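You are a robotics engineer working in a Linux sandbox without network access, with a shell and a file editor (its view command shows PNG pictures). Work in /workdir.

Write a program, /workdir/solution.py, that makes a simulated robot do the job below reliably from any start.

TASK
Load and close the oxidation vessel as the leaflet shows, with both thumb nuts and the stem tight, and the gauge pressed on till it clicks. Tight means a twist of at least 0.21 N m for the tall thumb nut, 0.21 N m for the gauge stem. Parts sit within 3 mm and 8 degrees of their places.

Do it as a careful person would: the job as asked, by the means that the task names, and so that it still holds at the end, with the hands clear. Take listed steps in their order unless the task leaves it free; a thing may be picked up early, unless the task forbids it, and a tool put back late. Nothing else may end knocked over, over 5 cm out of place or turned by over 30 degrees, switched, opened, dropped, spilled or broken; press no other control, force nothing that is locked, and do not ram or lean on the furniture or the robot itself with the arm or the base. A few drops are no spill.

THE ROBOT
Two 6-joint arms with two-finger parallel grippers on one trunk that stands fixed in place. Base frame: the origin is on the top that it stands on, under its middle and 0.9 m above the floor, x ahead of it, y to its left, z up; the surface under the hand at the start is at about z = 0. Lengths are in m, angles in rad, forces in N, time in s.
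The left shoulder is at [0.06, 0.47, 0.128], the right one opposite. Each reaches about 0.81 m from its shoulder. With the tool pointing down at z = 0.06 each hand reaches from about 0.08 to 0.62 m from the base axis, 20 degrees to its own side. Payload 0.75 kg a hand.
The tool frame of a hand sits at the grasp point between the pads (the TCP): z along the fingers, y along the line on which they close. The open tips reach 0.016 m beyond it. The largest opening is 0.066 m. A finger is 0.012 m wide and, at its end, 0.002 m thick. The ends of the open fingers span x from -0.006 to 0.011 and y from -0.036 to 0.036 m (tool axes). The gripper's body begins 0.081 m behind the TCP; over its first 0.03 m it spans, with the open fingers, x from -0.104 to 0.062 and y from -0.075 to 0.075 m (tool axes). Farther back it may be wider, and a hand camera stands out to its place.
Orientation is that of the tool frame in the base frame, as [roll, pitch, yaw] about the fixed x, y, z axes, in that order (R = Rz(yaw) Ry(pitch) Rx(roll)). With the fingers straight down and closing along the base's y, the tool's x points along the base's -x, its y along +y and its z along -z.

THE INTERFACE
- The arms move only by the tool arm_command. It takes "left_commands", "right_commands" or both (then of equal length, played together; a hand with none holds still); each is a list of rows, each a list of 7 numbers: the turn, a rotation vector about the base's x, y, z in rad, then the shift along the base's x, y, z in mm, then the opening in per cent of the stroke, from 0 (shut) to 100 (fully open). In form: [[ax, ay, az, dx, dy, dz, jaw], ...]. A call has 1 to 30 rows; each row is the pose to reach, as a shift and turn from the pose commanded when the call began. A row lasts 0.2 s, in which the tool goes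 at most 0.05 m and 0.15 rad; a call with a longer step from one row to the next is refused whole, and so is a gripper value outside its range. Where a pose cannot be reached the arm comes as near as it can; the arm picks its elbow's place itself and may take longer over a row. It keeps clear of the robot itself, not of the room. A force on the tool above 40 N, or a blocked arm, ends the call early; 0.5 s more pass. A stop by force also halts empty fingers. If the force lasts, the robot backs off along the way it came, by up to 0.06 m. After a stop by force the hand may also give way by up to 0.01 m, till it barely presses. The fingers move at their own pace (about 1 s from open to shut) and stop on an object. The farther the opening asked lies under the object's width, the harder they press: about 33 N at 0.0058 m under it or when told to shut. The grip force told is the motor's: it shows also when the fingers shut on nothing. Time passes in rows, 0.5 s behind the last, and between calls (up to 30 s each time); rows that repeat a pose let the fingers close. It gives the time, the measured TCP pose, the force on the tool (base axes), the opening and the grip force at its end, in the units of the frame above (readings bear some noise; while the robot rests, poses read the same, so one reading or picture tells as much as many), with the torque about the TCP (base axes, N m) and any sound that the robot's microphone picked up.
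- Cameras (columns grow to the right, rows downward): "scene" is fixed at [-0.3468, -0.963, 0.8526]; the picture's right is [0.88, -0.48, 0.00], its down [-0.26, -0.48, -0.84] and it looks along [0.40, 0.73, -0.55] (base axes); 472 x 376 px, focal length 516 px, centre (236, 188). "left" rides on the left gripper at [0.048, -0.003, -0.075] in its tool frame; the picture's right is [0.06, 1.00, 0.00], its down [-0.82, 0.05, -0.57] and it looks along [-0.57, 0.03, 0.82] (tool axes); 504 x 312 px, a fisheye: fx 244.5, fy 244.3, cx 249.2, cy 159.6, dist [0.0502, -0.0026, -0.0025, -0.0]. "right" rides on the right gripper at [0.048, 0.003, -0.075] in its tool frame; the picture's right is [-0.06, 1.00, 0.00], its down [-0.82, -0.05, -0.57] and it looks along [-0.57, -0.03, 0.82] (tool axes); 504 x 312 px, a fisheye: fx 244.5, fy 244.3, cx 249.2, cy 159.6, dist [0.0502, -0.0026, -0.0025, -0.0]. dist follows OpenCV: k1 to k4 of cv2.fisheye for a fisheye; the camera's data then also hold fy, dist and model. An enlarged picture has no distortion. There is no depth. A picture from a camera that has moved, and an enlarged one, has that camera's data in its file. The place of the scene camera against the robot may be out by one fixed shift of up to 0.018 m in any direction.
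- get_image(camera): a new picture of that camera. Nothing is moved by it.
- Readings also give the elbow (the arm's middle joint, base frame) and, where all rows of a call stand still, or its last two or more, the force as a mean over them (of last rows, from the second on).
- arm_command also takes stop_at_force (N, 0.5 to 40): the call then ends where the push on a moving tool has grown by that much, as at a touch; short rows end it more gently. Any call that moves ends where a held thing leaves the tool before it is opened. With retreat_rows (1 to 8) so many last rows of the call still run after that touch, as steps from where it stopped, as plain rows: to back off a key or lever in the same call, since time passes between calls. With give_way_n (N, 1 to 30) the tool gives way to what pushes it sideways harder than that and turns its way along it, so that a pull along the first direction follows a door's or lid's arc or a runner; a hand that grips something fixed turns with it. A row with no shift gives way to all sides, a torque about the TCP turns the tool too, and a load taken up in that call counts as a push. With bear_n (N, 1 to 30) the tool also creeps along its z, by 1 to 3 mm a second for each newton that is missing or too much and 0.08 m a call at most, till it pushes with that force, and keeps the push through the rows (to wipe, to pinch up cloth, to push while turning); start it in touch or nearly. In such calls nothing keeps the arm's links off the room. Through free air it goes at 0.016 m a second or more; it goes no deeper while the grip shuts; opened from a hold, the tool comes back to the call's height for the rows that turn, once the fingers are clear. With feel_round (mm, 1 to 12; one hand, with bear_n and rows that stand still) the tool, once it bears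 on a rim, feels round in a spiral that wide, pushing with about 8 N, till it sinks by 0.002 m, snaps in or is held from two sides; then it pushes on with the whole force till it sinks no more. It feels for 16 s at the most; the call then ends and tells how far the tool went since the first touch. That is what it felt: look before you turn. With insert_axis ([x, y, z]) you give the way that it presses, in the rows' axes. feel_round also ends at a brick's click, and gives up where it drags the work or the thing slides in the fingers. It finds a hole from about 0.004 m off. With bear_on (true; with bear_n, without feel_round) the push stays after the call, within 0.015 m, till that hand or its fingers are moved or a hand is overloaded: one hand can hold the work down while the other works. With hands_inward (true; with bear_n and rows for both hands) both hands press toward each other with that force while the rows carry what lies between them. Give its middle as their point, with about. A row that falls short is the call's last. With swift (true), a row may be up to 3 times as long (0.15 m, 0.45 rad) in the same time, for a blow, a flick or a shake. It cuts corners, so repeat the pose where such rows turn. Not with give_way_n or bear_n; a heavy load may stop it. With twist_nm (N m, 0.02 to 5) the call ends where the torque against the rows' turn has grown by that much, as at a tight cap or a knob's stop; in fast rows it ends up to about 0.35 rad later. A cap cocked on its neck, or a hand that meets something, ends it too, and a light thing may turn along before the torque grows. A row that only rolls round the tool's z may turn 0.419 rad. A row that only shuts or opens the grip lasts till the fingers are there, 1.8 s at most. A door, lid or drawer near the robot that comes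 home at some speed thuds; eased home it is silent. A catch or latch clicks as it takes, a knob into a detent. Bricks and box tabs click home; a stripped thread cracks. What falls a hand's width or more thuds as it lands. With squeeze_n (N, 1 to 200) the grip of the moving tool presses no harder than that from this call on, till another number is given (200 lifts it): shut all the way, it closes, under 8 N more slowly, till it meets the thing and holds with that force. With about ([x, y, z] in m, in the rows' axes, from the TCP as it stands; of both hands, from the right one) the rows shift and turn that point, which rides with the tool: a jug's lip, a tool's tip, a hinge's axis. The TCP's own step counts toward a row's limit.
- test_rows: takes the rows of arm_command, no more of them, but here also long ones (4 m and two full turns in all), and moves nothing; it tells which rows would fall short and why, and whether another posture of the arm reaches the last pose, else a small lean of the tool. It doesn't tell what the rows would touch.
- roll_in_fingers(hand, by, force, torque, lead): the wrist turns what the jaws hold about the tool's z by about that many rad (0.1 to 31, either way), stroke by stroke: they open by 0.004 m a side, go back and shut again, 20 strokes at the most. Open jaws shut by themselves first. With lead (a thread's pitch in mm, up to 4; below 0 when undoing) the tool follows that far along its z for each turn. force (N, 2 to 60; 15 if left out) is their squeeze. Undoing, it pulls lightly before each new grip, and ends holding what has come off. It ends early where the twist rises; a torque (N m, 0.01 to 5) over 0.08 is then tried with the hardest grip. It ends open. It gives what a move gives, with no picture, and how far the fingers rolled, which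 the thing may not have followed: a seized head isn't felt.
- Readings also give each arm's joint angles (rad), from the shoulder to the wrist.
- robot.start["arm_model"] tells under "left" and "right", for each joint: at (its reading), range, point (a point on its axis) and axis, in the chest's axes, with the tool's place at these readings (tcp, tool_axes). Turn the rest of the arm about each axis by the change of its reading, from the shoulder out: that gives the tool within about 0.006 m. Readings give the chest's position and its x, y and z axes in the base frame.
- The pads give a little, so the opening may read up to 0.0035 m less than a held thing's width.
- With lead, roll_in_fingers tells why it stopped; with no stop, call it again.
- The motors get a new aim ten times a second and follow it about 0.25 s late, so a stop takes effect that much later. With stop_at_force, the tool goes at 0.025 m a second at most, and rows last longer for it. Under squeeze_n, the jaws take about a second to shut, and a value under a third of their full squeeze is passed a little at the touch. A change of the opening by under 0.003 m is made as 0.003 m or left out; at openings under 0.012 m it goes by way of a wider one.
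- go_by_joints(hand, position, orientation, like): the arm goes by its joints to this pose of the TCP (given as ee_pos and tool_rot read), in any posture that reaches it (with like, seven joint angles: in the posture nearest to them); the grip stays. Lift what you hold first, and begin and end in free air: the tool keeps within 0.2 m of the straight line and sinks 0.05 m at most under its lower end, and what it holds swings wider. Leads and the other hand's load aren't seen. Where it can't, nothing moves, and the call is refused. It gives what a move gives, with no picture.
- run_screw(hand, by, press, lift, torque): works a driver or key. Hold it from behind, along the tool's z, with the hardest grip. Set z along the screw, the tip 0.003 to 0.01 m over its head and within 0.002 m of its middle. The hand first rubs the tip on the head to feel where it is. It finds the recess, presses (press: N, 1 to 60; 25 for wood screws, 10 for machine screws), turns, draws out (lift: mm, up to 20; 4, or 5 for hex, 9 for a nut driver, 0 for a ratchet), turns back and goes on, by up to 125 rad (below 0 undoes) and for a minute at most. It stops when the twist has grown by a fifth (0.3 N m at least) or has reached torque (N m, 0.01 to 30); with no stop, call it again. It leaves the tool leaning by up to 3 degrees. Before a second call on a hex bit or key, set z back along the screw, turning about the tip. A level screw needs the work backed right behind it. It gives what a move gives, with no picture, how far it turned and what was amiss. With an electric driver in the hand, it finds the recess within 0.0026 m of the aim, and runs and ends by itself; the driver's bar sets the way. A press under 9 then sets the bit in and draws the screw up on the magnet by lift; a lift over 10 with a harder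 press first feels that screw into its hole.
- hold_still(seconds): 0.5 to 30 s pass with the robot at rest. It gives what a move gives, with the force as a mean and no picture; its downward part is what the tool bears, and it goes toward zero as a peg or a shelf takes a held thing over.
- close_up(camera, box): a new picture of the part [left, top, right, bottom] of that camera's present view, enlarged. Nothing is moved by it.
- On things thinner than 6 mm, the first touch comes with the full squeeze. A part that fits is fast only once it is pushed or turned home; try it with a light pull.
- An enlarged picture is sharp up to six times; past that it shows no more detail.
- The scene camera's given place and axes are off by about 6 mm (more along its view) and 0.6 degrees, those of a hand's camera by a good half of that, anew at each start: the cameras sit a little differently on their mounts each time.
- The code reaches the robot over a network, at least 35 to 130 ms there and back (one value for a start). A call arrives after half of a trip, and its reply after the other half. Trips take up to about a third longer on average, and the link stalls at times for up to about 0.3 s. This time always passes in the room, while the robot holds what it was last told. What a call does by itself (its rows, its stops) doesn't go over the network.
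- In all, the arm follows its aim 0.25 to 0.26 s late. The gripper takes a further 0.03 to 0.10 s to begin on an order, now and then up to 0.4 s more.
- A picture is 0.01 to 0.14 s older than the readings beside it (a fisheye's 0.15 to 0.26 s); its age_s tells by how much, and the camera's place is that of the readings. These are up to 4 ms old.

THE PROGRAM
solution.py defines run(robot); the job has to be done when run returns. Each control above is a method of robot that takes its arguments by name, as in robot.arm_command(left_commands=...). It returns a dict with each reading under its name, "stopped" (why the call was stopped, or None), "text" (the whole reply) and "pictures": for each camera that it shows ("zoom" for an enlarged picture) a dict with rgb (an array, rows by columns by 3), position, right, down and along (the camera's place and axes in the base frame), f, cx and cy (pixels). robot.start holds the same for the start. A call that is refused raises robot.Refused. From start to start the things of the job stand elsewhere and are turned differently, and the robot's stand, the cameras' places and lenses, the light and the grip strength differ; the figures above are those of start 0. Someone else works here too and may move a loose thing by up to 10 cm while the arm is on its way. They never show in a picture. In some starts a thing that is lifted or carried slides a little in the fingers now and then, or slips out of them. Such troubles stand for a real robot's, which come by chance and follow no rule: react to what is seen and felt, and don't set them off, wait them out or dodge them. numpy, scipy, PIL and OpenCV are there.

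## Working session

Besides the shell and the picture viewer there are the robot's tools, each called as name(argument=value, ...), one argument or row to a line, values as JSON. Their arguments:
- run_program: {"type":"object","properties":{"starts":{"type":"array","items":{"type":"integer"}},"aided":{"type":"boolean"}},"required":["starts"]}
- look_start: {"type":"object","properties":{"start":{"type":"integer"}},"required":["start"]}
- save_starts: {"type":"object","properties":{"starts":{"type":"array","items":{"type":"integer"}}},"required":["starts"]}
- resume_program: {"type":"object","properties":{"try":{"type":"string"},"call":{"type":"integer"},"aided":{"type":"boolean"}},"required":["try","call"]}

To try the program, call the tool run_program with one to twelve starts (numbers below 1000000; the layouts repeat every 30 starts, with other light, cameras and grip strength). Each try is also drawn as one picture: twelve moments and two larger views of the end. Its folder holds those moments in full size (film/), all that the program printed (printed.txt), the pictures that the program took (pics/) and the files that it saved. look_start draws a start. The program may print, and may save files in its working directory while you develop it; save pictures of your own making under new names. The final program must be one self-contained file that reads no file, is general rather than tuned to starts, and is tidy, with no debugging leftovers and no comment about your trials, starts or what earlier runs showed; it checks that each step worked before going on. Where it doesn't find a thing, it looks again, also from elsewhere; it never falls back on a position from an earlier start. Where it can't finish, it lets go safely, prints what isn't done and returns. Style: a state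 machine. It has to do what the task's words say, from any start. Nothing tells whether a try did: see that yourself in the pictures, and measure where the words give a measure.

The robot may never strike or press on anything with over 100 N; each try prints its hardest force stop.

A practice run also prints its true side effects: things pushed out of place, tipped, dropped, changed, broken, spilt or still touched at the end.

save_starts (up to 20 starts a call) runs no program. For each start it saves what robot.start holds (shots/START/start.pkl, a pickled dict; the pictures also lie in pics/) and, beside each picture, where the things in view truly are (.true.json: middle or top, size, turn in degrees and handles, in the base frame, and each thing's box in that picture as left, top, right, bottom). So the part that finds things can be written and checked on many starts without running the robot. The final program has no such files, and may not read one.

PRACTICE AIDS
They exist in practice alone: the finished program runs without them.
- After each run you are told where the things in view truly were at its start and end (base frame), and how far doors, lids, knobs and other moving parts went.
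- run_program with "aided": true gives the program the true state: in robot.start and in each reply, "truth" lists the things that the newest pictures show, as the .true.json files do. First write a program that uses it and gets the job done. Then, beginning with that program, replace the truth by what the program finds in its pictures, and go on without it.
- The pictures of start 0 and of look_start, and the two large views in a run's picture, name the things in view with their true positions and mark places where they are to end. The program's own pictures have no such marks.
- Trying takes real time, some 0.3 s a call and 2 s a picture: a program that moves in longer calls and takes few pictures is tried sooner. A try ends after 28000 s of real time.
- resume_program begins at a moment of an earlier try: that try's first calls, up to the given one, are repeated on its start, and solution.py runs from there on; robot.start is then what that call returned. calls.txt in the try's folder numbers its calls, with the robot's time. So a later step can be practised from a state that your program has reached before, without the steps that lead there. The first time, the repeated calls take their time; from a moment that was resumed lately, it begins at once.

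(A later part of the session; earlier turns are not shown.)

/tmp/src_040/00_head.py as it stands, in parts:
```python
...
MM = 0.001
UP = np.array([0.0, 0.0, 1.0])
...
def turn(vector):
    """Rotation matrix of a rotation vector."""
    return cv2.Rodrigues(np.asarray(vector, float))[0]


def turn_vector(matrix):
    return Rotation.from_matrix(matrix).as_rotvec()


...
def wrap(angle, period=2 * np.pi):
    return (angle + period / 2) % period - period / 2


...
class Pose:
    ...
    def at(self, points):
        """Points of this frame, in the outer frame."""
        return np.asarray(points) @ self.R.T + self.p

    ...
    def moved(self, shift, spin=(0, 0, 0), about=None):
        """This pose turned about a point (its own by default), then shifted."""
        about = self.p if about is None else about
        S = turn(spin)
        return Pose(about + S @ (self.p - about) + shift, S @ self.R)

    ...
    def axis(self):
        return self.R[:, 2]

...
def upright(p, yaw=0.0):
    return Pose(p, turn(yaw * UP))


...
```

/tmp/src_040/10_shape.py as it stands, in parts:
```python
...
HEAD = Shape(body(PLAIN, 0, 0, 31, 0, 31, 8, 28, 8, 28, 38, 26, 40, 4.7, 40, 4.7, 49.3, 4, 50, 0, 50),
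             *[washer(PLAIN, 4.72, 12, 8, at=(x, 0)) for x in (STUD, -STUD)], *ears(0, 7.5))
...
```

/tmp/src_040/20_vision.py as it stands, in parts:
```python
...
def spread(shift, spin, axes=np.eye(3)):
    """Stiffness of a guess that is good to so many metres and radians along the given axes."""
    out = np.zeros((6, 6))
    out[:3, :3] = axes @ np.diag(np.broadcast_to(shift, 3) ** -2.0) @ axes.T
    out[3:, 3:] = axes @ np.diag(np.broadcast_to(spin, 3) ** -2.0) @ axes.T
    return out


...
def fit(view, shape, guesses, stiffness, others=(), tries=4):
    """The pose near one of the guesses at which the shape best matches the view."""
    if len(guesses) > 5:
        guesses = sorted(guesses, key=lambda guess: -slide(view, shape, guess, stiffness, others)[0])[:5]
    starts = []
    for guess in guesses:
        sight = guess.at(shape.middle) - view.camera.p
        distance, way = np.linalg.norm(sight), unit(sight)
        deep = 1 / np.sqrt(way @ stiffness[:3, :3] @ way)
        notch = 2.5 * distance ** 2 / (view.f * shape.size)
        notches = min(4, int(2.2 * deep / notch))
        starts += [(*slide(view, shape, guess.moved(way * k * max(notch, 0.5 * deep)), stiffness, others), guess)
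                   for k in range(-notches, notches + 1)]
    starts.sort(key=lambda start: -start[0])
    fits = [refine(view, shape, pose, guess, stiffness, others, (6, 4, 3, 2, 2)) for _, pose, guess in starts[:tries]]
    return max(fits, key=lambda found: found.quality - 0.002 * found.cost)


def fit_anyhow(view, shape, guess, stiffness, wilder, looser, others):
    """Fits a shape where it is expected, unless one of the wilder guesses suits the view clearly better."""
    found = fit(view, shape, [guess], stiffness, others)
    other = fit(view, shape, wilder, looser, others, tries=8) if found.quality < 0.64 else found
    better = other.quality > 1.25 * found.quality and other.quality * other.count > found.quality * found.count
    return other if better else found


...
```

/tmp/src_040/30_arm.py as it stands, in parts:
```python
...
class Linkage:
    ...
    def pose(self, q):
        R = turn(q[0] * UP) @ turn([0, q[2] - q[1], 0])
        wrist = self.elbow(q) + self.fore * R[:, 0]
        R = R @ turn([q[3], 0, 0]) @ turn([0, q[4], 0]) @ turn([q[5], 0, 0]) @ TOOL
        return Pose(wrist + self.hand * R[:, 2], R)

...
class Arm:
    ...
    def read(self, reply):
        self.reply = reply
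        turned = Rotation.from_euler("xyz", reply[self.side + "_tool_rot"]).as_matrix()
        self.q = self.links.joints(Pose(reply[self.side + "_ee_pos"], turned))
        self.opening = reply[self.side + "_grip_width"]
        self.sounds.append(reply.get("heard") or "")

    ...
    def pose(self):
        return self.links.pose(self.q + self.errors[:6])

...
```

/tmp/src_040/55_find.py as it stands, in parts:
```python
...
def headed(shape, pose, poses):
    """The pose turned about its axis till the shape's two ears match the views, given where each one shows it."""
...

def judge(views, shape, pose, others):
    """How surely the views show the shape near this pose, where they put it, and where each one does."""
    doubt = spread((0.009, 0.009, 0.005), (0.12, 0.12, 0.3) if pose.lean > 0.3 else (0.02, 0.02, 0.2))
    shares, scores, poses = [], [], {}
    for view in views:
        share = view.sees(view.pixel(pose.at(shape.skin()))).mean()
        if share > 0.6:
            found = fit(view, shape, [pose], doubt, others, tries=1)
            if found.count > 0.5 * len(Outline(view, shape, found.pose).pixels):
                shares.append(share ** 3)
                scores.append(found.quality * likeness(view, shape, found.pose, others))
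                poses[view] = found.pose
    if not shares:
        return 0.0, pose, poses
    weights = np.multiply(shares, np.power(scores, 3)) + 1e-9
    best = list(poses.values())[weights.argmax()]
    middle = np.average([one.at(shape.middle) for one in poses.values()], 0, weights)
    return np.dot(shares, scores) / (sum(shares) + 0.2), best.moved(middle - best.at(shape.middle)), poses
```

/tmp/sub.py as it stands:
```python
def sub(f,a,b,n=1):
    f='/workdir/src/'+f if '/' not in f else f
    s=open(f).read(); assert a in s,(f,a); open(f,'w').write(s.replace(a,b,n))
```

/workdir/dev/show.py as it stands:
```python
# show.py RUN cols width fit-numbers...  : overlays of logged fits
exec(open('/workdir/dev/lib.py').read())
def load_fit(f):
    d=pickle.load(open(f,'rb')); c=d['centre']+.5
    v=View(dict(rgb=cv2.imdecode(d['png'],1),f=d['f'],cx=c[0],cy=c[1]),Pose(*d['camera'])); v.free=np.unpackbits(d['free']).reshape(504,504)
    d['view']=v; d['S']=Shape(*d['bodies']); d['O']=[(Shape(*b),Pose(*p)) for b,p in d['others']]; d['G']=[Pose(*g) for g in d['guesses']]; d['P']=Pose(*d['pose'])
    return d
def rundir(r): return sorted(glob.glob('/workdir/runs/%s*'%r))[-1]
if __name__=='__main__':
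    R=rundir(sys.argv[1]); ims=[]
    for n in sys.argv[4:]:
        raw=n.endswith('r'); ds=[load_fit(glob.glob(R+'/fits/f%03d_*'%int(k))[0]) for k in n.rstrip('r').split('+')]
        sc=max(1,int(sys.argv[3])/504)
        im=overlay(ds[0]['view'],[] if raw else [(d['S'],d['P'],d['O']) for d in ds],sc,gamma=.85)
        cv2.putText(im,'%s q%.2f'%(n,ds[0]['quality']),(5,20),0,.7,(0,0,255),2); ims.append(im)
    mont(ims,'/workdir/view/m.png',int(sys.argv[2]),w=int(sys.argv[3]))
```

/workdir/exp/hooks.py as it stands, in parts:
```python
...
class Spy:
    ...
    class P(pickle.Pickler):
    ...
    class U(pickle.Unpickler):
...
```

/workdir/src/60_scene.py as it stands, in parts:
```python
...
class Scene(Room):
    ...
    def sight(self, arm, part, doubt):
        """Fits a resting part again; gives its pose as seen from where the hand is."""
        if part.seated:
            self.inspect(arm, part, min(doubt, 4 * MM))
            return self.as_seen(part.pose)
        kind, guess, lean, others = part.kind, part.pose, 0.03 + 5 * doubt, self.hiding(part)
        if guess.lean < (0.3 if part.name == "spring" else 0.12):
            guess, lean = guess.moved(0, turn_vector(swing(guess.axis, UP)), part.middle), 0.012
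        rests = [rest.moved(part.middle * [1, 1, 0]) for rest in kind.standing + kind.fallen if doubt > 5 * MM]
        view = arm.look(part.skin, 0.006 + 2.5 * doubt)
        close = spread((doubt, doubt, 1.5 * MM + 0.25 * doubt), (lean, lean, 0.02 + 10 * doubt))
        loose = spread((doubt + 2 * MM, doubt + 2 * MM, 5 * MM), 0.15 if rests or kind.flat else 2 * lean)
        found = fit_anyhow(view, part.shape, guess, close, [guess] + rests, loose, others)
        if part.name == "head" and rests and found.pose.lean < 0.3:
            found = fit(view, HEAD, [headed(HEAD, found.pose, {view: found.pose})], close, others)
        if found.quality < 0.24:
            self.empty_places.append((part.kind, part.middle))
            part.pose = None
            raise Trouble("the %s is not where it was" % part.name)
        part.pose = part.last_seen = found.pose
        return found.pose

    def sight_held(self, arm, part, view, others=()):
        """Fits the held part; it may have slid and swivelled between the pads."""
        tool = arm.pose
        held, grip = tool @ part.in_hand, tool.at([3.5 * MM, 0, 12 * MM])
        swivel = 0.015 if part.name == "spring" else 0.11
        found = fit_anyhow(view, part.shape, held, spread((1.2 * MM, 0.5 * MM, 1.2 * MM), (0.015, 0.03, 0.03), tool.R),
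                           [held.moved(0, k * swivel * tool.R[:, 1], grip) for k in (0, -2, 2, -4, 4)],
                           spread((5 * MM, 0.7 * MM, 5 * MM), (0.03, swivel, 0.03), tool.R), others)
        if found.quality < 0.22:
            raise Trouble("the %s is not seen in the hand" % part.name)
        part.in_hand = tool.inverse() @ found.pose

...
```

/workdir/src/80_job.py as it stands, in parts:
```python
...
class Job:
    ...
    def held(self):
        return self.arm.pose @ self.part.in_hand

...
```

```bash
cd /workdir; export OMP_NUM_THREADS=1 OPENBLAS_NUM_THREADS=1; cat > /tmp/t.py <<'EOF'
__name__='x'
exec(open('/workdir/dev/show.py').read())
import time
for run,ns in (('040_start92',[234,237,240,243,246,249,252,255,258,261,264,267,270,273,276,279,282,284]),('040_start96',[159,162,165,167,169,171,173])):
  R=rundir(run)
  for n in ns:
    d=load_fit(glob.glob(R+'/fits/f%03d_*'%n)[0]); v=d['view']; P=d['P']
    t=time.time(); h=headed(HEAD,P,{v:P}); t=time.time()-t
    f=fit(v,HEAD,[h],spread(1.2*MM,0.03),d['O'])
    print(n,'q %.2f -> %.2f'%(d['quality'],f.quality),'turn %.1f %.1f'%(np.degrees(wrap(h.yaw-P.yaw)),np.degrees(wrap(f.pose.yaw-P.yaw))),((f.pose.p-P.p)*1000).round(1),'lean %.1f'%np.degrees(f.pose.lean),'%.1fs'%t,[(x['yaw'],x['tilt']) for x in d['truth'].get('steel vessel head',[])],np.degrees(f.pose.yaw).round(1))
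EOF
python3 /tmp/t.py
```

```text
234 q 0.61 -> 0.62 turn 0.0 -0.1 [-0. -0. -0.] lean 2.4 0.2s [(90.0, 2)] 89.4
237 q 0.63 -> 0.63 turn 0.0 0.0 [-0.  0. -0.] lean 0.1 0.2s [(90.0, 0)] 89.5
240 q 0.55 -> 0.63 turn 2.9 3.8 [-0.1 -0.  -0. ] lean 1.7 0.2s [(94.0, 2)] 94.0
243 q 0.51 -> 0.61 turn 2.9 3.8 [-0.1 -0.  -0.1] lean 0.6 0.2s [(94.0, 0)] 93.4
246 q 0.53 -> 0.62 turn 2.9 3.7 [-0.1 -0.  -0.1] lean 0.1 0.2s [(93.0, 0)] 92.9
249 q 0.54 -> 0.62 turn 2.9 3.7 [-0.1 -0.  -0. ] lean 0.2 0.2s [(94.0, 0)] 93.4
252 q 0.55 -> 0.63 turn 2.9 3.8 [-0. -0. -0.] lean 0.8 0.2s [(94.0, 1)] 93.5
255 q 0.49 -> 0.61 turn 2.9 4.2 [ 0.   0.1 -0.1] lean 0.9 0.2s [(-86.0, 1)] -86.6
258 q 0.52 -> 0.65 turn 2.9 3.6 [ 0.1  0.1 -0.1] lean 0.1 0.2s [(-86.0, 0)] -86.7
261 q 0.53 -> 0.65 turn 2.9 3.5 [ 0.   0.1 -0.1] lean 0.0 0.2s [(-87.0, 0)] -87.1
264 q 0.53 -> 0.66 turn 2.9 4.1 [ 0.1  0.1 -0.1] lean 0.4 0.2s [(-87.0, 0)] -87.2
267 q 0.49 -> 0.63 turn 5.7 5.8 [ 0.   0.  -0.1] lean 1.4 0.2s [(-86.0, 2)] -86.6
270 q 0.35 -> 0.44 turn 5.7 6.7 [-0.1  0.1  0.1] lean 0.7 0.2s [(-85.0, 5)] -86.0
273 q 0.33 -> 0.41 turn 5.7 7.0 [-0.1  0.1 -0.1] lean 0.5 0.2s [(-82.0, 4)] -83.1
276 q 0.34 -> 0.42 turn 5.7 7.1 [-0.   0.1  0. ] lean 0.8 0.2s [(-83.0, 5)] -83.6
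279 q 0.32 -> 0.44 turn 8.6 8.3 [-0.3 -0.   0. ] lean 2.5 0.2s [(-82.0, 7)] -82.6
282 q 0.40 -> 0.58 turn 11.5 11.2 [-0.2  0.4  0.2] lean 3.3 0.1s [(-106.0, 3)] -106.0
284 q 0.43 -> 0.58 turn 11.5 10.8 [ 0.  -0.1 -0.1] lean 0.6 0.2s [(-106.0, 1)] -106.3
159 q 0.57 -> 0.67 turn -2.9 -3.7 [-0. -0.  0.] lean 1.9 0.2s [(-94.0, 2)] 86.3
162 q 0.57 -> 0.67 turn -2.9 -2.7 [-0. -0.  0.] lean 0.4 0.2s [(-94.0, 0)] 86.2
165 q 0.57 -> 0.65 turn -2.9 -1.7 [-0. -0.  0.] lean 0.3 0.2s [(-93.0, 0)] 87.3
167 q 0.66 -> 0.66 turn 0.0 -0.0 [ 0. -0.  0.] lean 0.2 0.2s [(-92.0, 0)] 88.5
169 q 0.67 -> 0.66 turn 0.0 -0.0 [-0. -0.  0.] lean 0.1 0.2s [(-90.0, 1)] 90.0
171 q 0.64 -> 0.64 turn 0.0 0.0 [ 0. -0.  0.] lean 1.6 0.2s [(-90.0, 2)] 90.1
173 q 0.70 -> 0.70 turn 0.0 0.0 [-0. -0. -0.] lean 2.1 0.2s [(90.0, 2)] -89.9
```

```bash
cd /workdir; export OMP_NUM_THREADS=1 OPENBLAS_NUM_THREADS=1; cat > /tmp/t.py <<'EOF'
__name__='x'
exec(open('/workdir/dev/show.py').read())
import time
for run,ns in (('040_start92',[270,273,276,279]),):
  R=rundir(run)
  for n in ns:
    d=load_fit(glob.glob(R+'/fits/f%03d_*'%n)[0]); v=d['view']; P=d['P']
    h=headed(HEAD,P,{v:P})
    K=np.linalg.inv(d['stiffness'][3:,3:]); w,U=np.linalg.eigh(K); y=U[:,-1]; x=np.cross(y,UP)
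    out=[]
    for a in (-.1,0,.1):
      for b in (-.1,0,.1):
        f=fit(v,HEAD,[h.moved(0,a*x+b*y,h.at([0,0,.03]))],spread(4*MM,0.06),d['O'],tries=6)
        out.append((round(f.quality,2),a,b,((f.pose.p-P.p)*1000).round(1),np.degrees([f.pose.axis@x,f.pose.axis@y]).round(1)))
    print(n,d['quality'],[(x['yaw'],x['tilt']) for x in d['truth'].get('steel vessel head',[])])
    for o in sorted(out,key=lambda o:-o[0])[:4]: print('  ',*o)
    for k,g in enumerate(d['G']):
        f=fit(v,HEAD,[g@upright([0,0,0],wrap(h.yaw-P.yaw))],d['stiffness'],d['O'],tries=8); print('   g',k,round(f.quality,2),np.degrees([f.pose.axis@x,f.pose.axis@y]).round(1))
EOF
python3 /tmp/t.py
```

```text
270 0.35270045918684545 [(-85.0, 5)]
   0.63 0 -0.1 [-1.  -0.1 -0. ] [-5.  -1.6]
   0.44 0 0 [-0.1  0.1  0.1] [-0.6 -1.3]
   0.38 0 0.1 [0.7 0.2 0.6] [ 3.7 -1. ]
   0.33 -0.1 0.1 [0.4 0.3 6. ] [5.7 4.6]
   g 0 0.43 [-0.7 -1.3]
   g 1 0.29 [11.5 -0.6]
   g 2 0.42 [-8.9 -1.7]
   g 3 0.18 [21.7 -0.9]
   g 4 0.22 [-20.9  -0.8]
273 0.33056757988748453 [(-82.0, 4)]
   0.6 0 -0.1 [-1.  -0.  -0.1] [-3.9 -0.5]
   0.41 0 0 [-0.1  0.1 -0.1] [ 0.5 -0.5]
   0.35 0 0.1 [0.7 0.2 0.6] [ 5.  -0.1]
   0.32 -0.1 -0.1 [-1.2  1.2  0.1] [-4.8  4.6]
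   g 0 0.42 [-0.8 -0.5]
   g 1 0.29 [12.3 -1. ]
   g 2 0.38 [-8.  -0.7]
   g 3 0.21 [21.9 -2. ]
   g 4 0.23 [-16.8  -0.9]
276 0.339217284638628 [(-83.0, 5)]
   0.62 0 0.1 [-0.9 -0.1 -0.1] [4.5 0.5]
   0.42 0 0 [-0.1  0.1  0. ] [0.1 0.1]
   0.36 0 -0.1 [0.7 0.2 0.6] [-4.4 -0. ]
   0.33 -0.1 -0.1 [ 0.8 -0.7  0.6] [-5.3  5.6]
   g 0 0.42 [0.1 0.3]
   g 1 0.26 [-11.7   1.1]
   g 2 0.34 [8.7 1.1]
   g 3 0.19 [-24.1   1. ]
   g 4 0.22 [18.1  0.9]
279 0.31664217090400126 [(-82.0, 7)]
   0.6 0 -0.1 [-1.1 -0.2 -0. ] [-6.3 -1. ]
   0.43 0 0 [-0.3 -0.   0. ] [-2.  -0.4]
   0.34 0 0.1 [-2.4  0.8  4.1] [ 4.7 -0.2]
   0.33 -0.1 0.1 [0.7 0.4 5.2] [6.2 5.5]
   g 0 0.39 [-0.9 -0.4]
   g 1 0.26 [11.8 -0.9]
   g 2 0.41 [-10.1  -1.1]
   g 3 0.19 [25.8 -0.9]
   g 4 0.24 [-18.5  -1.1]
```

```bash
cd /workdir; for s in 90 97; do echo == $s; n=$(grep -m1 "STATE lift gauge" runs/040_start$s/log.txt | sed 's/\[\([0-9]*\) .*/\1/'); W=170 dev/lg 040_start$s $n 9999 "approach|_mix" | head -80; done
```

```text
== 90
[847 1620] f409_GAUGE q 0.77 n 414 p [214.5 -133.5 1. ] d [-0.1 -0.2 0.6] lean 0.3
[847 1620] grasp depth [0.85 -0.07 -1.11]
[847 1620] TRUTH reach gauge [([0.215, -0.136, 0.02], 0, 0.0, 123.0)]
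[847 1620] STATE lift gauge right
[848 1622] closed 0.0502 30.1
[850 1623] f410_GAUGE q 0.79 n 351 p [213.5 -136.1 37.6] d [-0.1 0.3 -0. ] lean 1.1
[850 1623] held 0.0502 [3.92 -0.3 8.08] [0.17 -0.39 -0.31]
[850 1623] STATE carry gauge right
[851 1628] STATE align gauge right
[852 1628] f411_GAUGE q 0.85 n 342 p [238.7 -24.5 209. ] d [-0. -0. -0.] lean 0.6
[852 1628] miss [1.19 -2.98 -9.51] [-0.56 0.19 -0. ]
[855 1634] f413_GAUGE q 0.84 n 342 p [240.5 -27.5 198.9] d [0. -0. -0.] lean 0.2
[855 1634] miss [-0.71 0.42 0.17] [0.06 0.18 -0. ]
[859 1644] f415_GAUGE q 0.83 n 340 p [239.9 -26.9 198.4] d [-0. 0. 0.] lean 0.1
[859 1644] miss [0.01 0.36 0.41] [0.11 0.03 0. ]
[859 1644] STATE insert gauge right
[861 1646] f417_GAUGE q 0.83 n 340 p [240.3 -27.7 193.5] d [-0. -0. -0.] lean 1.3
[861 1646] lowered [0.63 -1.1 10.76] wanted 0.0 1.3408 [-0.9, 1.3, 8.9]
[862 1648] big miss right [-0.3 -2.8 28.8] [3.1 -1.2 -0.6] q0 [1.29 1.1 1.03 -0.25 1.48 -2.1 ] q [1.3 1.13 1.08 -0.27 1.44 -2.08] dq [2. 47. -20. -7. 12. 10.]
[863 1648] f419_GAUGE q 0.84 n 339 p [240.2 -27.8 193.3] d [0. -0. 0.] lean 3.3
[863 1648] lowered [0.61 -1.08 10.47] wanted 0.0 3.2748 [-3.0, -2.7, 17.6]
[863 1648] TROUBLE insert the gauge does not go in [([0.24, -0.031, 0.212], 3, 0.19, 138.0)]
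[863 1648] STATE recover gauge right
[864 1651] big miss right [0.6 1.2 -30. ] [-3.2 1. 0.6] q0 [1.3 1.13 1.08 -0.27 1.43 -2.08] q [1.3 1.08 1. -0.26 1.51 -2.11] dq [-2. -34. 44. 4. -22. -8.]
[864 1651] STATE carry gauge right
[866 1661] STATE align gauge right
[867 1661] f421_GAUGE q 0.81 n 351 p [238.3 -25.7 208.7] d [0. -0. -0.] lean 0.2
[867 1661] miss [0.86 -1.12 -9.61] [0.09 -0.13 0. ]
[870 1668] f423_GAUGE q 0.80 n 345 p [239.5 -26.9 198.6] d [0. 0. -0.] lean 0.2
[870 1668] miss [-0.28 -0.29 0.45] [-0.08 -0.14 0. ]
[870 1668] STATE insert gauge right
[872 1670] f425_GAUGE q 0.82 n 339 p [240. -27.5 194. ] d [-0. -0. 0.] lean 1.8
[872 1670] lowered [0.94 -0.71 11.78] wanted 0.0 1.8451 [2.0, 1.0, 10.3]
[872 1670] TROUBLE insert the gauge does not go in [([0.24, -0.031, 0.212], 2, 0.192, -117.0)]
[872 1670] STATE recover gauge right
[873 1672] STATE carry gauge right
[874 1676] STATE align gauge right
[875 1676] f427_GAUGE q 0.78 n 352 p [238.2 -24.1 210.2] d [-0. -0. -0.] lean 0.1
[875 1676] miss [1.14 -3.05 -11.65] [-0.13 0.01 -0. ]
[877 1679] f429_GAUGE q 0.78 n 351 p [239.7 -27. 198.5] d [0. -0. -0.] lean 0.3
[877 1679] miss [-0.24 -0.21 -0.35] [0.25 0.21 0. ]
[877 1679] STATE insert gauge right
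[879 1682] f431_GAUGE q 0.78 n 344 p [240.3 -28.5 187.8] d [-0. 0. -0.] lean 1.0
[879 1682] lowered [0.44 -1.74 5.46] wanted 0.0 1.003 [0.4, 3.1, 1.8]
[881 1684] f433_GAUGE q 0.77 n 341 p [240.2 -28.6 185.9] d [-0. -0. 0.] lean 1.7
[881 1684] lowered [0.58 -1.72 3.89] wanted 0.0 1.73 [1.7, 1.4, 12.1]
[881 1684] TRUTH insert gauge [([0.24, -0.031, 0.205], 2, 0.184, -87.0)]
[881 1684] STATE release gauge right
[884 1689] STATE check gauge right
[885 1689] f436_GAUGE q 0.83 n 476 p [239.5 -29.1 186.2] d [0.9 -1.7 2.8] lean 0.0
[885 1689] inspect gauge 0.8274 True [-1.64 -0.72 2.78] 0.5858
[885 1689] TRUTH check gauge [([0.24, -0.031, 0.205], 0, 0.185, -87.0)]
[885 1689] STATE plan gauge right
[885 1689] PLAN 0.71 right (0, 38.5, 0) tilt -15 [1.15 1.12 1.01 0.08 1.44 -0.41] None
[885 1689] STATE reach gauge right
[890 1703] grasp miss [-0.35 -0.73 11.13] 0.013
[892 1705] grasp depth [-0.45 -0.68 2.12]
[894 1707] grasp depth [-0.47 -0.3 1.93]
[896 1708] grasp depth [-0.24 -0.06 1.88]
[896 1708] TRUTH reach gauge [([0.24, -0.03, 0.205], 0, 0.185, -86.0)]
[896 1708] STATE press gauge right
[897 1712] NOTE arm_command heard snap
[897 1712] PRESS 16 [-1.9, -3.4, 19.9] [240.63 -25.43 240.29] [([0.24, -0.031, 0.203], 0, 0.184, -86.0)]
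[899 1716] STATE check gauge right
[900 1716] f443_GAUGE q 0.68 n 499 p [240.2 -28.8 184.6] d [0.1 0.2 0.7] lean 0.4
[900 1716] inspect gauge 0.678 True [0.21 -0.04 0.72] 0.0795
[900 1716] TRUTH check gauge [([0.24, -0.031, 0.203], 0, 0.184, -86.0)]
[900 1716] STATE clear_hands gauge right
[902 1722] STATE report gauge right
== 97
[776 1528] f402_GAUGE q 0.66 n 542 p [63.1 -218. 0.1] d [0.1 0.5 -0.1] lean 0.1
[776 1528] grasp depth [0.36 1.87 0.41]
[776 1528] TRUTH reach gauge [([0.066, -0.222, 0.02], 0, 0.0, 68.0)]
[776 1528] STATE lift gauge right
[777 1530] closed 0.0509 28.0
[779 1532] f403_GAUGE q 0.62 n 466 p [66.4 -219.4 41.8] d [0.6 0.5 0. ] lean 1.4
[779 1532] f404_GAUGE q 0.62 n 471 p [66.4 -219.4 41.8] d [0.6 0.5 0. ] lean 1.4
[779 1532] held 0.0509 [3.13 0.03 9.66] [-0.89 -0.22 2.14]
[779 1532] STATE carry gauge right
[781 1542] STATE align gauge right
[782 1542] f405_GAUGE q 0.64 n 409 p [338.8 72.4 203.7] d [-0. -0.2 -0. ] lean 0.2
[782 1542] miss [1.59 -1.3 -3.37] [-0.2 0.02 0. ]
[784 1545] f407_GAUGE q 0.64 n 407 p [340.5 70.5 201.1] d [0. -0. 0.2] lean 0.5
[784 1545] f408_GAUGE q 0.64 n 407 p [340.5 70.5 201.1] d [0. -0. 0.2] lean 0.5
[784 1545] miss [-0.23 0.97 -0.75] [-0.46 -0.04 0. ]
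[786 1549] f410_GAUGE q 0.66 n 401 p [340. 71.7 198.4] d [-0. 0.1 -0.2] lean 0.5
[786 1549] miss [0.17 -0.31 1.68] [0.41 -0.19 0. ]
[786 1549] STATE insert gauge right
[788 1551] f412_GAUGE q 0.50 n 416 p [340.5 71.6 196.2] d [0. -1.5 1.6] lean 1.2
[788 1551] f413_GAUGE q 0.50 n 416 p [340.5 71.5 196.3] d [0.1 -1.6 1.7] lean 1.2
[788 1551] lowered [-0.12 0.33 11.9 ] wanted 0.0 1.1552 [-0.6, -0.2, 9.6]
[788 1551] TROUBLE insert the gauge does not go in [([0.339, 0.072, 0.213], 4, 0.19, 143.0)]
[788 1551] STATE recover gauge right
[789 1553] STATE carry gauge right
[790 1558] STATE align gauge right
[791 1558] f415_GAUGE q 0.66 n 397 p [338.6 75.7 204.6] d [1. 0.5 -1.8] lean 1.1
[791 1558] miss [2.1 -4.89 -4.93] [-0.86 0.65 -0. ]
[793 1561] f417_GAUGE q 0.71 n 412 p [340.4 70.1 199.9] d [0.1 0. -0. ] lean 0.3
[793 1561] miss [0.43 0.78 -0.39] [0.08 0.24 -0. ]
[798 1573] f419_GAUGE q 0.68 n 412 p [340.2 70.8 197.2] d [0. 0. -0.] lean 0.3
[798 1573] miss [0.7 0.04 2.51] [0.33 0.01 0. ]
[800 1576] f421_GAUGE q 0.69 n 411 p [340.6 71. 198.2] d [0. -0. 0.] lean 0.2
[800 1576] miss [0.18 -0.21 1.35] [0.18 0.01 0. ]
[800 1576] STATE insert gauge right
[802 1578] f423_GAUGE q 0.69 n 416 p [340.6 70.7 193.7] d [-0. -0. -0.] lean 1.3
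[802 1578] lowered [-0.23 -0.02 9.8 ] wanted 0.0 1.2834 [-1.1, 4.4, 6.0]
[804 1580] f425_GAUGE q 0.49 n 389 p [341.1 71.4 186.6] d [-0.1 0.1 0.1] lean 0.9
[804 1580] f426_GAUGE q 0.51 n 388 p [340.3 70.3 187.8] d [-1.2 -0.8 1.3] lean 0.2
[804 1580] lowered [0.25 0.61 2.8 ] wanted 0.0 0.8722 [-1.5, 1.7, 7.4]
[804 1580] TRUTH insert gauge [([0.34, 0.07, 0.205], 2, 0.184, 83.0)]
[804 1580] STATE release gauge right
[807 1586] STATE check gauge right
[808 1586] f429_GAUGE q 0.75 n 534 p [340.4 70.8 186.2] d [-0.5 -0.3 2.2] lean 0.3
[808 1586] inspect gauge 0.7548 True [-0.21 0.33 2.19] 0.627
[808 1586] TRUTH check gauge [([0.339, 0.07, 0.205], 0, 0.185, 83.0)]
[808 1586] STATE plan gauge right
[809 1592] PLAN 0.65 left (0, 38.5, 0) tilt -15 [-0.92 1.09 0.97 -0.09 1.44 0.17] None
[809 1592] STATE reach gauge left
[816 1609] grasp miss [-0.19 -0.4 11.93] 0.013
[818 1611] grasp depth [-0.11 -0.24 1.75]
[820 1612] grasp depth [0.43 -0.33 1.66]
[822 1614] grasp depth [0.45 -0.4 1.73]
[822 1614] TRUTH reach gauge [([0.34, 0.07, 0.205], 0, 0.185, 83.0)]
[822 1614] STATE press gauge left
[823 1618] NOTE arm_command heard snap
[823 1618] PRESS 16 [-1.8, 1.2, 18.1] [341.28 68.12 239.6 ] [([0.339, 0.07, 0.203], 0, 0.184, 83.0)]
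[824 1620] big miss left [-1.5 2.1 -23.2] [2.4 1.9 -0.4] q0 [-0.92 1.13 1.04 -0.09 1.37 0.18] q [-0.92 1.09 0.91 -0.1 1.51 0.18] dq [2. -14. 48. -5. -9. 10.]
[825 1621] STATE check gauge left
[826 1621] f436_GAUGE q 0.80 n 521 p [339.9 71.1 183.7] d [0.5 -0.5 0.6] lean 0.1
[826 1621] inspect gauge 0.7997 True [-0.38 -0.44 0.62] 0.4059
[826 1621] TRUTH check gauge [([0.339, 0.07, 0.203], 0, 0.184, 83.0)]
[826 1621] STATE clear_hands gauge left
[828 1627] STATE report gauge left
```

```bash
cd /workdir; cat > /tmp/e.py <<'EOF'
exec(open('/tmp/sub.py').read())
sub('60_scene.py','''        found = fit_anyhow(view, part.shape, held, spread((1.2 * MM, 0.5 * MM, 1.2 * MM), (0.015, 0.03, 0.03), tool.R),
                           [held.moved(0, k * swivel * tool.R[:, 1], grip) for k in (0, -2, 2, -4, 4)],
                           spread((5 * MM, 0.7 * MM, 5 * MM), (0.03, swivel, 0.03), tool.R), others)
''','''        close = spread((1.2 * MM, 0.5 * MM, 1.2 * MM), (0.015, 0.03, 0.03), tool.R)
        found = fit_anyhow(view, part.shape, held, close,
                           [held.moved(0, k * swivel * tool.R[:, 1], grip) for k in (0, -0.8, 0.8, -2, 2, -4, 4)],
                           spread((5 * MM, 0.7 * MM, 5 * MM), (0.03, swivel, 0.03), tool.R), others)
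        if part.name == "head":
            found = fit_ears(view, found.pose, close, others)
''')
sub('60_scene.py','''            found = fit(view, HEAD, [headed(HEAD, found.pose, {view: found.pose})], close, others)
''','''            found = fit_ears(view, found.pose, close, others)
''')
sub('60_scene.py','''"""Fits the held part; it may have slid and swivelled between the pads."""''','''"""Fits the held part; it may have slid, swivelled and turned between the pads."""''')
sub('55_find.py','''def judge(views''','''def fit_ears(view, pose, stiffness, others):
    """Fits the head near a pose, however it is turned about its axis."""
    return fit(view, HEAD, [pose, headed(HEAD, pose, {view: pose})], stiffness, others)


def judge(views''')
sub('20_vision.py','''    if len(guesses) > 5:
''','''    if len(guesses) > 7:
''')
EOF
python3 /tmp/e.py; cat > /tmp/t.py <<'EOF'
__name__='x'
exec(open('/workdir/dev/show.py').read())
import time
def again(run,n):
    R=rundir(run); d=load_fit(glob.glob(R+'/fits/f%03d_*'%n)[0]); v=d['view']; G=d['G']
    if len(G)!=5: return
    w=turn_vector(G[2].R@G[0].R.T); A=np.eye(3)-turn(w); grip=G[0].p+np.linalg.pinv(A,1e-6)@(G[2].p-G[0].p)
    t=time.time(); f=fit(v,d['S'],[G[0].moved(0,k/2*w,grip) for k in (0,-.8,.8,-2,2,-4,4)],d['stiffness'],d['O'],tries=8); q=f.quality
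    if d['shape']=='HEAD': f=fit_ears(v,f.pose,spread(1.2*MM,.03),d['O'])
    return d,f,q,time.time()-t
if 1:
  for run,ns in (('040_start92',[240,255,267,270,273,276,279,282]),('040_start97',[404,413,426])):
    for n in ns:
        d,f,q,t=again(run,n); print(n,d['shape'],'%.2f -> %.2f %.2f'%(d['quality'],q,f.quality),'lean %.1f yaw %.1f'%(np.degrees(f.pose.lean),np.degrees(f.pose.yaw)),'%.1fs'%t,[(x['yaw'],x['tilt']) for k in ('steel vessel head' if d['shape']=='HEAD' else 'pressure gauge',) for x in d['truth'].get(k,[])])
EOF
export OMP_NUM_THREADS=1 OPENBLAS_NUM_THREADS=1; python3 /tmp/t.py
```

```text
240 HEAD 0.55 -> 0.55 0.63 lean 1.7 yaw 94.0 1.0s [(94.0, 2)]
255 HEAD 0.49 -> 0.48 0.61 lean 0.9 yaw -86.6 1.1s [(-86.0, 1)]
267 HEAD 0.49 -> 0.49 0.63 lean 1.4 yaw -86.6 1.0s [(-86.0, 2)]
270 HEAD 0.35 -> 0.51 0.63 lean 5.0 yaw -85.6 1.0s [(-85.0, 5)]
273 HEAD 0.33 -> 0.48 0.60 lean 3.9 yaw -82.8 0.9s [(-82.0, 4)]
276 HEAD 0.34 -> 0.50 0.62 lean 4.5 yaw -83.2 0.9s [(-83.0, 5)]
279 HEAD 0.32 -> 0.47 0.60 lean 6.4 yaw -82.6 0.9s [(-82.0, 7)]
282 HEAD 0.40 -> 0.40 0.58 lean 3.3 yaw -106.0 0.6s [(-106.0, 3)]
404 GAUGE 0.62 -> 0.63 0.63 lean 1.5 yaw 90.4 0.2s [(68.0, 2)]
413 GAUGE 0.50 -> 0.68 0.68 lean 3.6 yaw 164.8 0.8s [(143.0, 4)]
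426 GAUGE 0.51 -> 0.69 0.69 lean 1.8 yaw 104.3 0.8s [(83.0, 2)]
```

```bash
cd /workdir; for s in 95 98; do echo == $s; n=$(grep -m1 "washer is not on its seat" runs/040_start$s/log.txt | sed 's/\[\([0-9]*\) .*/\1/'); W=190 dev/lg 040_start$s $((n-25)) $((n+45)) "approach|_mix|big miss" | head -70; done
```

```text
== 95
[207 392] f137_HEAD q 0.72 n 620 p [340.3 -30.1 92.8] d [0.2 -0.1 0.2] lean 0.8
[207 392] inspect head 0.7236 True [-0.09 -0.31 0.24] 0.309
[207 392] TRUTH check head [([0.341, -0.03, 0.117], 0, 0.092, -90.0)]
[207 392] STATE plan washer right
[208 400] PLAN 0.41 left (20, 1, 3.5) tilt 0 [-1.41 0.78 1.18 0.03 1.14 -1.14] None
[208 400] STATE reach washer left
[211 407] f138_WASHER q 0.71 n 184 p [141. -17.7 13.7] d [-1.5 -0.4 -2.7] lean 0.0
[214 413] f139_WASHER q 0.69 n 359 p [141.3 -17.3 13.3] d [0.3 0.4 -0.4] lean 0.2
[214 413] grasp miss [0.52 0.61 10.52] 0.0105
[216 415] f140_WASHER q 0.65 n 408 p [141.4 -17.5 13.6] d [0.1 -0.1 0.3] lean 0.0
[216 415] grasp depth [-0.27 0.15 -0.2 ]
[216 415] TRUTH reach washer [([0.156, 0.032, 0.017], 0, 0.016, -105.0), ([0.143, -0.016, 0.017], 0, 0.016, -105.0)]
[216 415] STATE lift washer left
[217 416] closed 0.0191 19.3
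[219 417] f141_WASHER q 0.57 n 340 p [141.5 -15.9 54.7] d [-0.3 0.3 -0.6] lean 0.4
[219 417] f142_WASHER q 0.58 n 341 p [140.9 -15.8 56. ] d [-0.9 0.4 0.7] lean 3.0
[219 417] held 0.0191 [2.55 0.22 7.44] [0.58 -0.17 0.08]
[219 417] STATE carry washer left
[220 424] STATE align washer left
[221 424] f143_WASHER q 0.77 n 139 p [338.7 29.5 126. ] d [-0. 0.3 -0.2] lean 1.1
[221 424] miss [0.26 1.42 -12.56] [1.04 0.36 -0. ]
[224 430] f145_WASHER q 0.79 n 124 p [339.1 30.7 114.1] d [-0. 0. -0.] lean 0.2
[224 430] miss [-0.4 0.32 -1.34] [0.24 0.07 -0. ]
[224 430] STATE insert washer left
[226 432] f147_WASHER q 0.74 n 115 p [339.7 29.8 107.8] d [0. -0.1 0.1] lean 0.5
[226 432] lowered [0.66 -1.19 9.25] wanted 7.8346 0.4658 [2.4, -2.1, 7.0]
[226 432] TRUTH insert washer [([0.156, 0.034, 0.017], 0, 0.016, -105.0), ([0.342, 0.03, 0.111], 0, 0.11, -14.0)]
[226 432] STATE release washer left
[229 436] STATE check washer left
[230 436] f150_WASHER q 0.40 n 147 p [338.9 31.9 99.4] d [-0.2 1.1 1. ] lean 0.2
[230 436] f151_WASHER q 0.63 n 159 p [339.7 31.3 103. ] d [0.1 0.4 0.1] lean 27.8
[230 436] inspect washer 0.627 True [0.51 -0.52 4.67] 27.6254
[230 436] TRUTH check washer [([0.156, 0.034, 0.017], 0, 0.016, -105.0), ([0.341, 0.031, 0.108], 44, 0.097, -6.0)]
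[230 436] STATE revisit washer left
[231 438] STATE check washer left
[232 438] f153_WASHER q 0.29 n 187 p [337. 31.5 99.6] d [-1.9 0.8 0.2] lean 0.3
[232 438] f154_WASHER q 0.43 n 168 p [339.2 28.4 106.2] d [0.3 -1.8 2.2] lean 27.2
[232 438] inspect washer 0.4271 False [-2.24 -0.32 6.84] 27.4184
[232 438] TROUBLE check the washer is not on its seat [([0.156, 0.034, 0.017], 0, 0.016, -105.0), ([0.341, 0.031, 0.108], 44, 0.097, -6.0)]
[232 438] STATE recover washer left
[232 438] STATE find washer left
[234 441] candidates [0.0, 0.0]
[236 442] candidates [(0.1), (0.08), 0.0]
[238 445] candidates [(0.1), (0.1), (0.08), (0.03), (0.01)]
[241 452] candidates [(0.21), (0.19), (0.1), (0.03), (0.03), (0.01)]
[244 461] candidates [(0.21), (0.19), (0.1), (0.03), (0.03), (0.01)]
[269 498] candidates [(0.24), (0.22), (0.17), (0.16), (0.13), (0.08)]
[269 498] TRUTH find washer [([0.156, 0.034, 0.017], 0, 0.016, -105.0), ([0.341, 0.031, 0.108], 44, 0.097, -6.0)]
[269 498] STATE revisit washer right
[270 502] STATE check washer right
[271 502] f156_WASHER q 0.43 n 192 p [340.5 29.7 101.1] d [1.3 -1.5 0. ] lean 0.6
[271 502] f157_WASHER q 0.49 n 181 p [339.1 31.6 105.3] d [0.2 -0. -0.4] lean 35.1
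[271 502] inspect washer 0.4254 True [-1.51 -1.28 0.04] 0.043
[271 502] TRUTH check washer [([0.156, 0.034, 0.017], 0, 0.016, -105.0), ([0.341, 0.031, 0.108], 44, 0.097, -6.0)]
[271 502] STATE plan washer right
[271 502] PLAN 0.46 right (20, 1, 3.5) tilt 0 [1.35 0.74 1.08 0.06 1.24 1.63] None
[271 502] STATE reach washer right
[275 514] f158_WASHER q 0.74 n 181 p [154.7 31.9 16.3] d [-0.3 0.7 -0. ] lean 0.1
== 98
[241 457] f158_WASHER q 0.62 n 143 p [343. 34.3 116.3] d [-0. 0. 0.] lean 0.4
[241 457] f159_WASHER q 0.61 n 145 p [343.3 33.6 115. ] d [0.2 -0.7 -1.3] lean 4.1
[241 457] miss [0.6 -0.02 -1.37] [0.3 0.2 -0. ]
[241 457] STATE insert washer left
[243 459] f161_WASHER q 0.54 n 108 p [343.5 33.9 105. ] d [0.3 -0.5 0.1] lean 0.2
[243 459] f162_WASHER q 0.70 n 102 p [343. 35. 106.] d [-0.1 0.5 1.2] lean 10.2
[243 459] lowered [-0.7 0.24 6.5 ] wanted 3.5 10.1538 [0.8, 0.5, 1.8]
[243 459] TROUBLE insert the washer does not go in [([0.34, 0.032, 0.107], 7, 0.104, -152.0), ([0.133, 0.079, 0.017], 0, 0.016, -107.0)]
[243 459] STATE recover washer left
[244 461] STATE carry washer left
[245 464] STATE align washer left
[246 464] f164_WASHER q 0.70 n 128 p [342.4 34.8 124.9] d [-0. 0. -0.] lean 1.1
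[246 464] miss [1.48 0.07 -10.03] [1.09 0.21 -0. ]
[251 476] f166_WASHER q 0.67 n 121 p [344.6 35.8 116. ] d [0.1 -0. 0. ] lean 0.1
[251 476] miss [-0.86 -1.27 -1.06] [-0. 0.11 -0. ]
[256 488] f168_WASHER q 0.72 n 120 p [341.8 34.7 114. ] d [-0. 0. -0.] lean 0.1
[256 488] miss [1.92 -0.07 1.04] [-0.04 0.06 -0. ]
[258 491] f170_WASHER q 0.71 n 122 p [343.3 34.8 116.7] d [0. -0. -0.] lean 0.2
[258 491] miss [0.58 -0.08 -2.01] [0.15 0.05 -0. ]
[258 491] STATE insert washer left
[260 493] f172_WASHER q 0.21 n 97 p [343.7 34.3 105.8] d [-0. -0.2 0.1] lean 0.2
[260 493] f173_WASHER q 0.51 n 161 p [344.5 45.8 105.6] d [0.8 11.1 -0.2] lean 26.1
[260 493] lowered [0.49 10.31 5.71] wanted 3.76 26.099 [0.4, 1.2, 4.5]
[260 493] TRUTH insert washer [([0.34, 0.031, 0.108], 31, 0.101, -179.0), ([0.133, 0.079, 0.017], 0, 0.016, -107.0)]
[260 493] STATE release washer left
[263 498] STATE check washer left
[264 498] f176_WASHER q 0.19 n 95 p [342.8 36.3 98.9] d [-1. 1.3 -1.3] lean 0.4
[264 498] f177_WASHER q 0.67 n 126 p [343.6 34.5 104.3] d [-0.3 -1.1 -0.6] lean 33.8
[264 498] inspect washer 0.6694 True [-0.55 0.27 4.07] 33.1961
[264 498] TRUTH check washer [([0.34, 0.032, 0.107], 35, 0.1, -179.0), ([0.133, 0.079, 0.017], 0, 0.016, -107.0)]
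[264 498] STATE revisit washer left
[265 502] STATE check washer left
[266 502] f179_WASHER q 0.41 n 226 p [343.8 34.3 98.8] d [0. 0.7 -0.2] lean 0.3
[266 502] f180_WASHER q 0.85 n 198 p [343.8 34.8 104.5] d [-0. 0.7 0.9] lean 35.1
[266 502] inspect washer 0.8502 True [1.23 -0.04 5.58] 34.7595
[266 502] TROUBLE check the washer is not on its seat [([0.34, 0.032, 0.107], 35, 0.1, -179.0), ([0.133, 0.079, 0.017], 0, 0.016, -107.0)]
[266 502] STATE recover washer left
[266 502] STATE plan washer left
[267 508] PLAN 0.33 right (20, 1, 1) tilt -15 [1.03 0.79 0.93 0.07 1.16 2.57] None
[267 508] STATE reach washer right
[270 515] f181_WASHER q 0.81 n 170 p [344.5 35.9 107.8] d [1.5 -1. 2.2] lean 35.7
[272 518] f182_WASHER q 0.71 n 319 p [344.7 36.2 108.5] d [0.2 0.2 0.7] lean 36.3
[272 518] grasp miss [0.6 -0.35 9.21] 0.0105
[274 520] f183_WASHER q 0.70 n 358 p [345. 36.6 109. ] d [0.3 0.4 0.5] lean 36.5
[274 520] grasp depth [1.2 -0.17 0.13]
[275 521] TRUTH reach washer [([0.34, 0.032, 0.107], 35, 0.1, -179.0), ([0.133, 0.079, 0.017], 0, 0.016, -107.0)]
[275 521] STATE lift washer right
[276 522] closed 0.0205 18.8
[278 524] f184_WASHER q 0.41 n 371 p [344.7 33.2 147.3] d [-0.4 0.4 -0.5] lean 32.1
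[278 524] f185_WASHER q 0.63 n 370 p [344.7 32.8 148.6] d [-0.5 -0.6 2. ] lean 27.7
[278 524] held 0.0184 [9.4 -0.42 9.51] [-1.49 -6.97 0.56]
[278 524] STATE carry washer right
[280 532] STATE align washer right
[281 532] f186_WASHER q 0.78 n 158 p [342.8 37.6 128.5] d [-0.1 -0.1 0.1] lean 0.6
[281 532] miss [4.38 -2.08 -11. ] [0.05 0.65 -0. ]
[285 541] f188_WASHER q 0.73 n 140 p [346.6 35.2 117.5] d [-0. 0. -0.1] lean 0.2
[285 541] miss [0.39 -0.11 -0.48] [-0.19 0.09 0. ]
[285 541] STATE insert washer right
[287 542] f190_WASHER q 0.72 n 132 p [347.3 36.4 112.2] d [0. 0.1 -0.1] lean 0.7
[287 542] lowered [0.93 1.66 10.34] wanted 8.9079 0.7256 [4.0, 7.7, 3.8]
[287 542] TRUTH insert washer [([0.341, 0.033, 0.111], 3, 0.109, -5.0), ([0.133, 0.079, 0.017], 0, 0.016, -107.0)]
[287 542] STATE release washer right
[290 546] STATE check washer right
[291 546] f193_WASHER q 0.75 n 145 p [345.8 35.5 102.2] d [-0.9 0.7 0.3] lean 0.5
[291 546] inspect washer 0.7486 True [0.74 0.87 0.29] 0.2118
[291 546] TRUTH check washer [([0.339, 0.032, 0.101], 0, 0.1, -6.0), ([0.133, 0.079, 0.017], 0, 0.016, -107.0)]
[291 546] STATE plan washer right
[291 546] PLAN 0.43 right (20, 1, 3.5) tilt 0 [1.47 0.53 0.72 -0.12 1.41 1.74] None
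[291 546] STATE reach washer right
[294 554] f194_WASHER q 0.80 n 187 p [137.4 83.9 19.3] d [1.3 2. 3.4] lean 0.1
```

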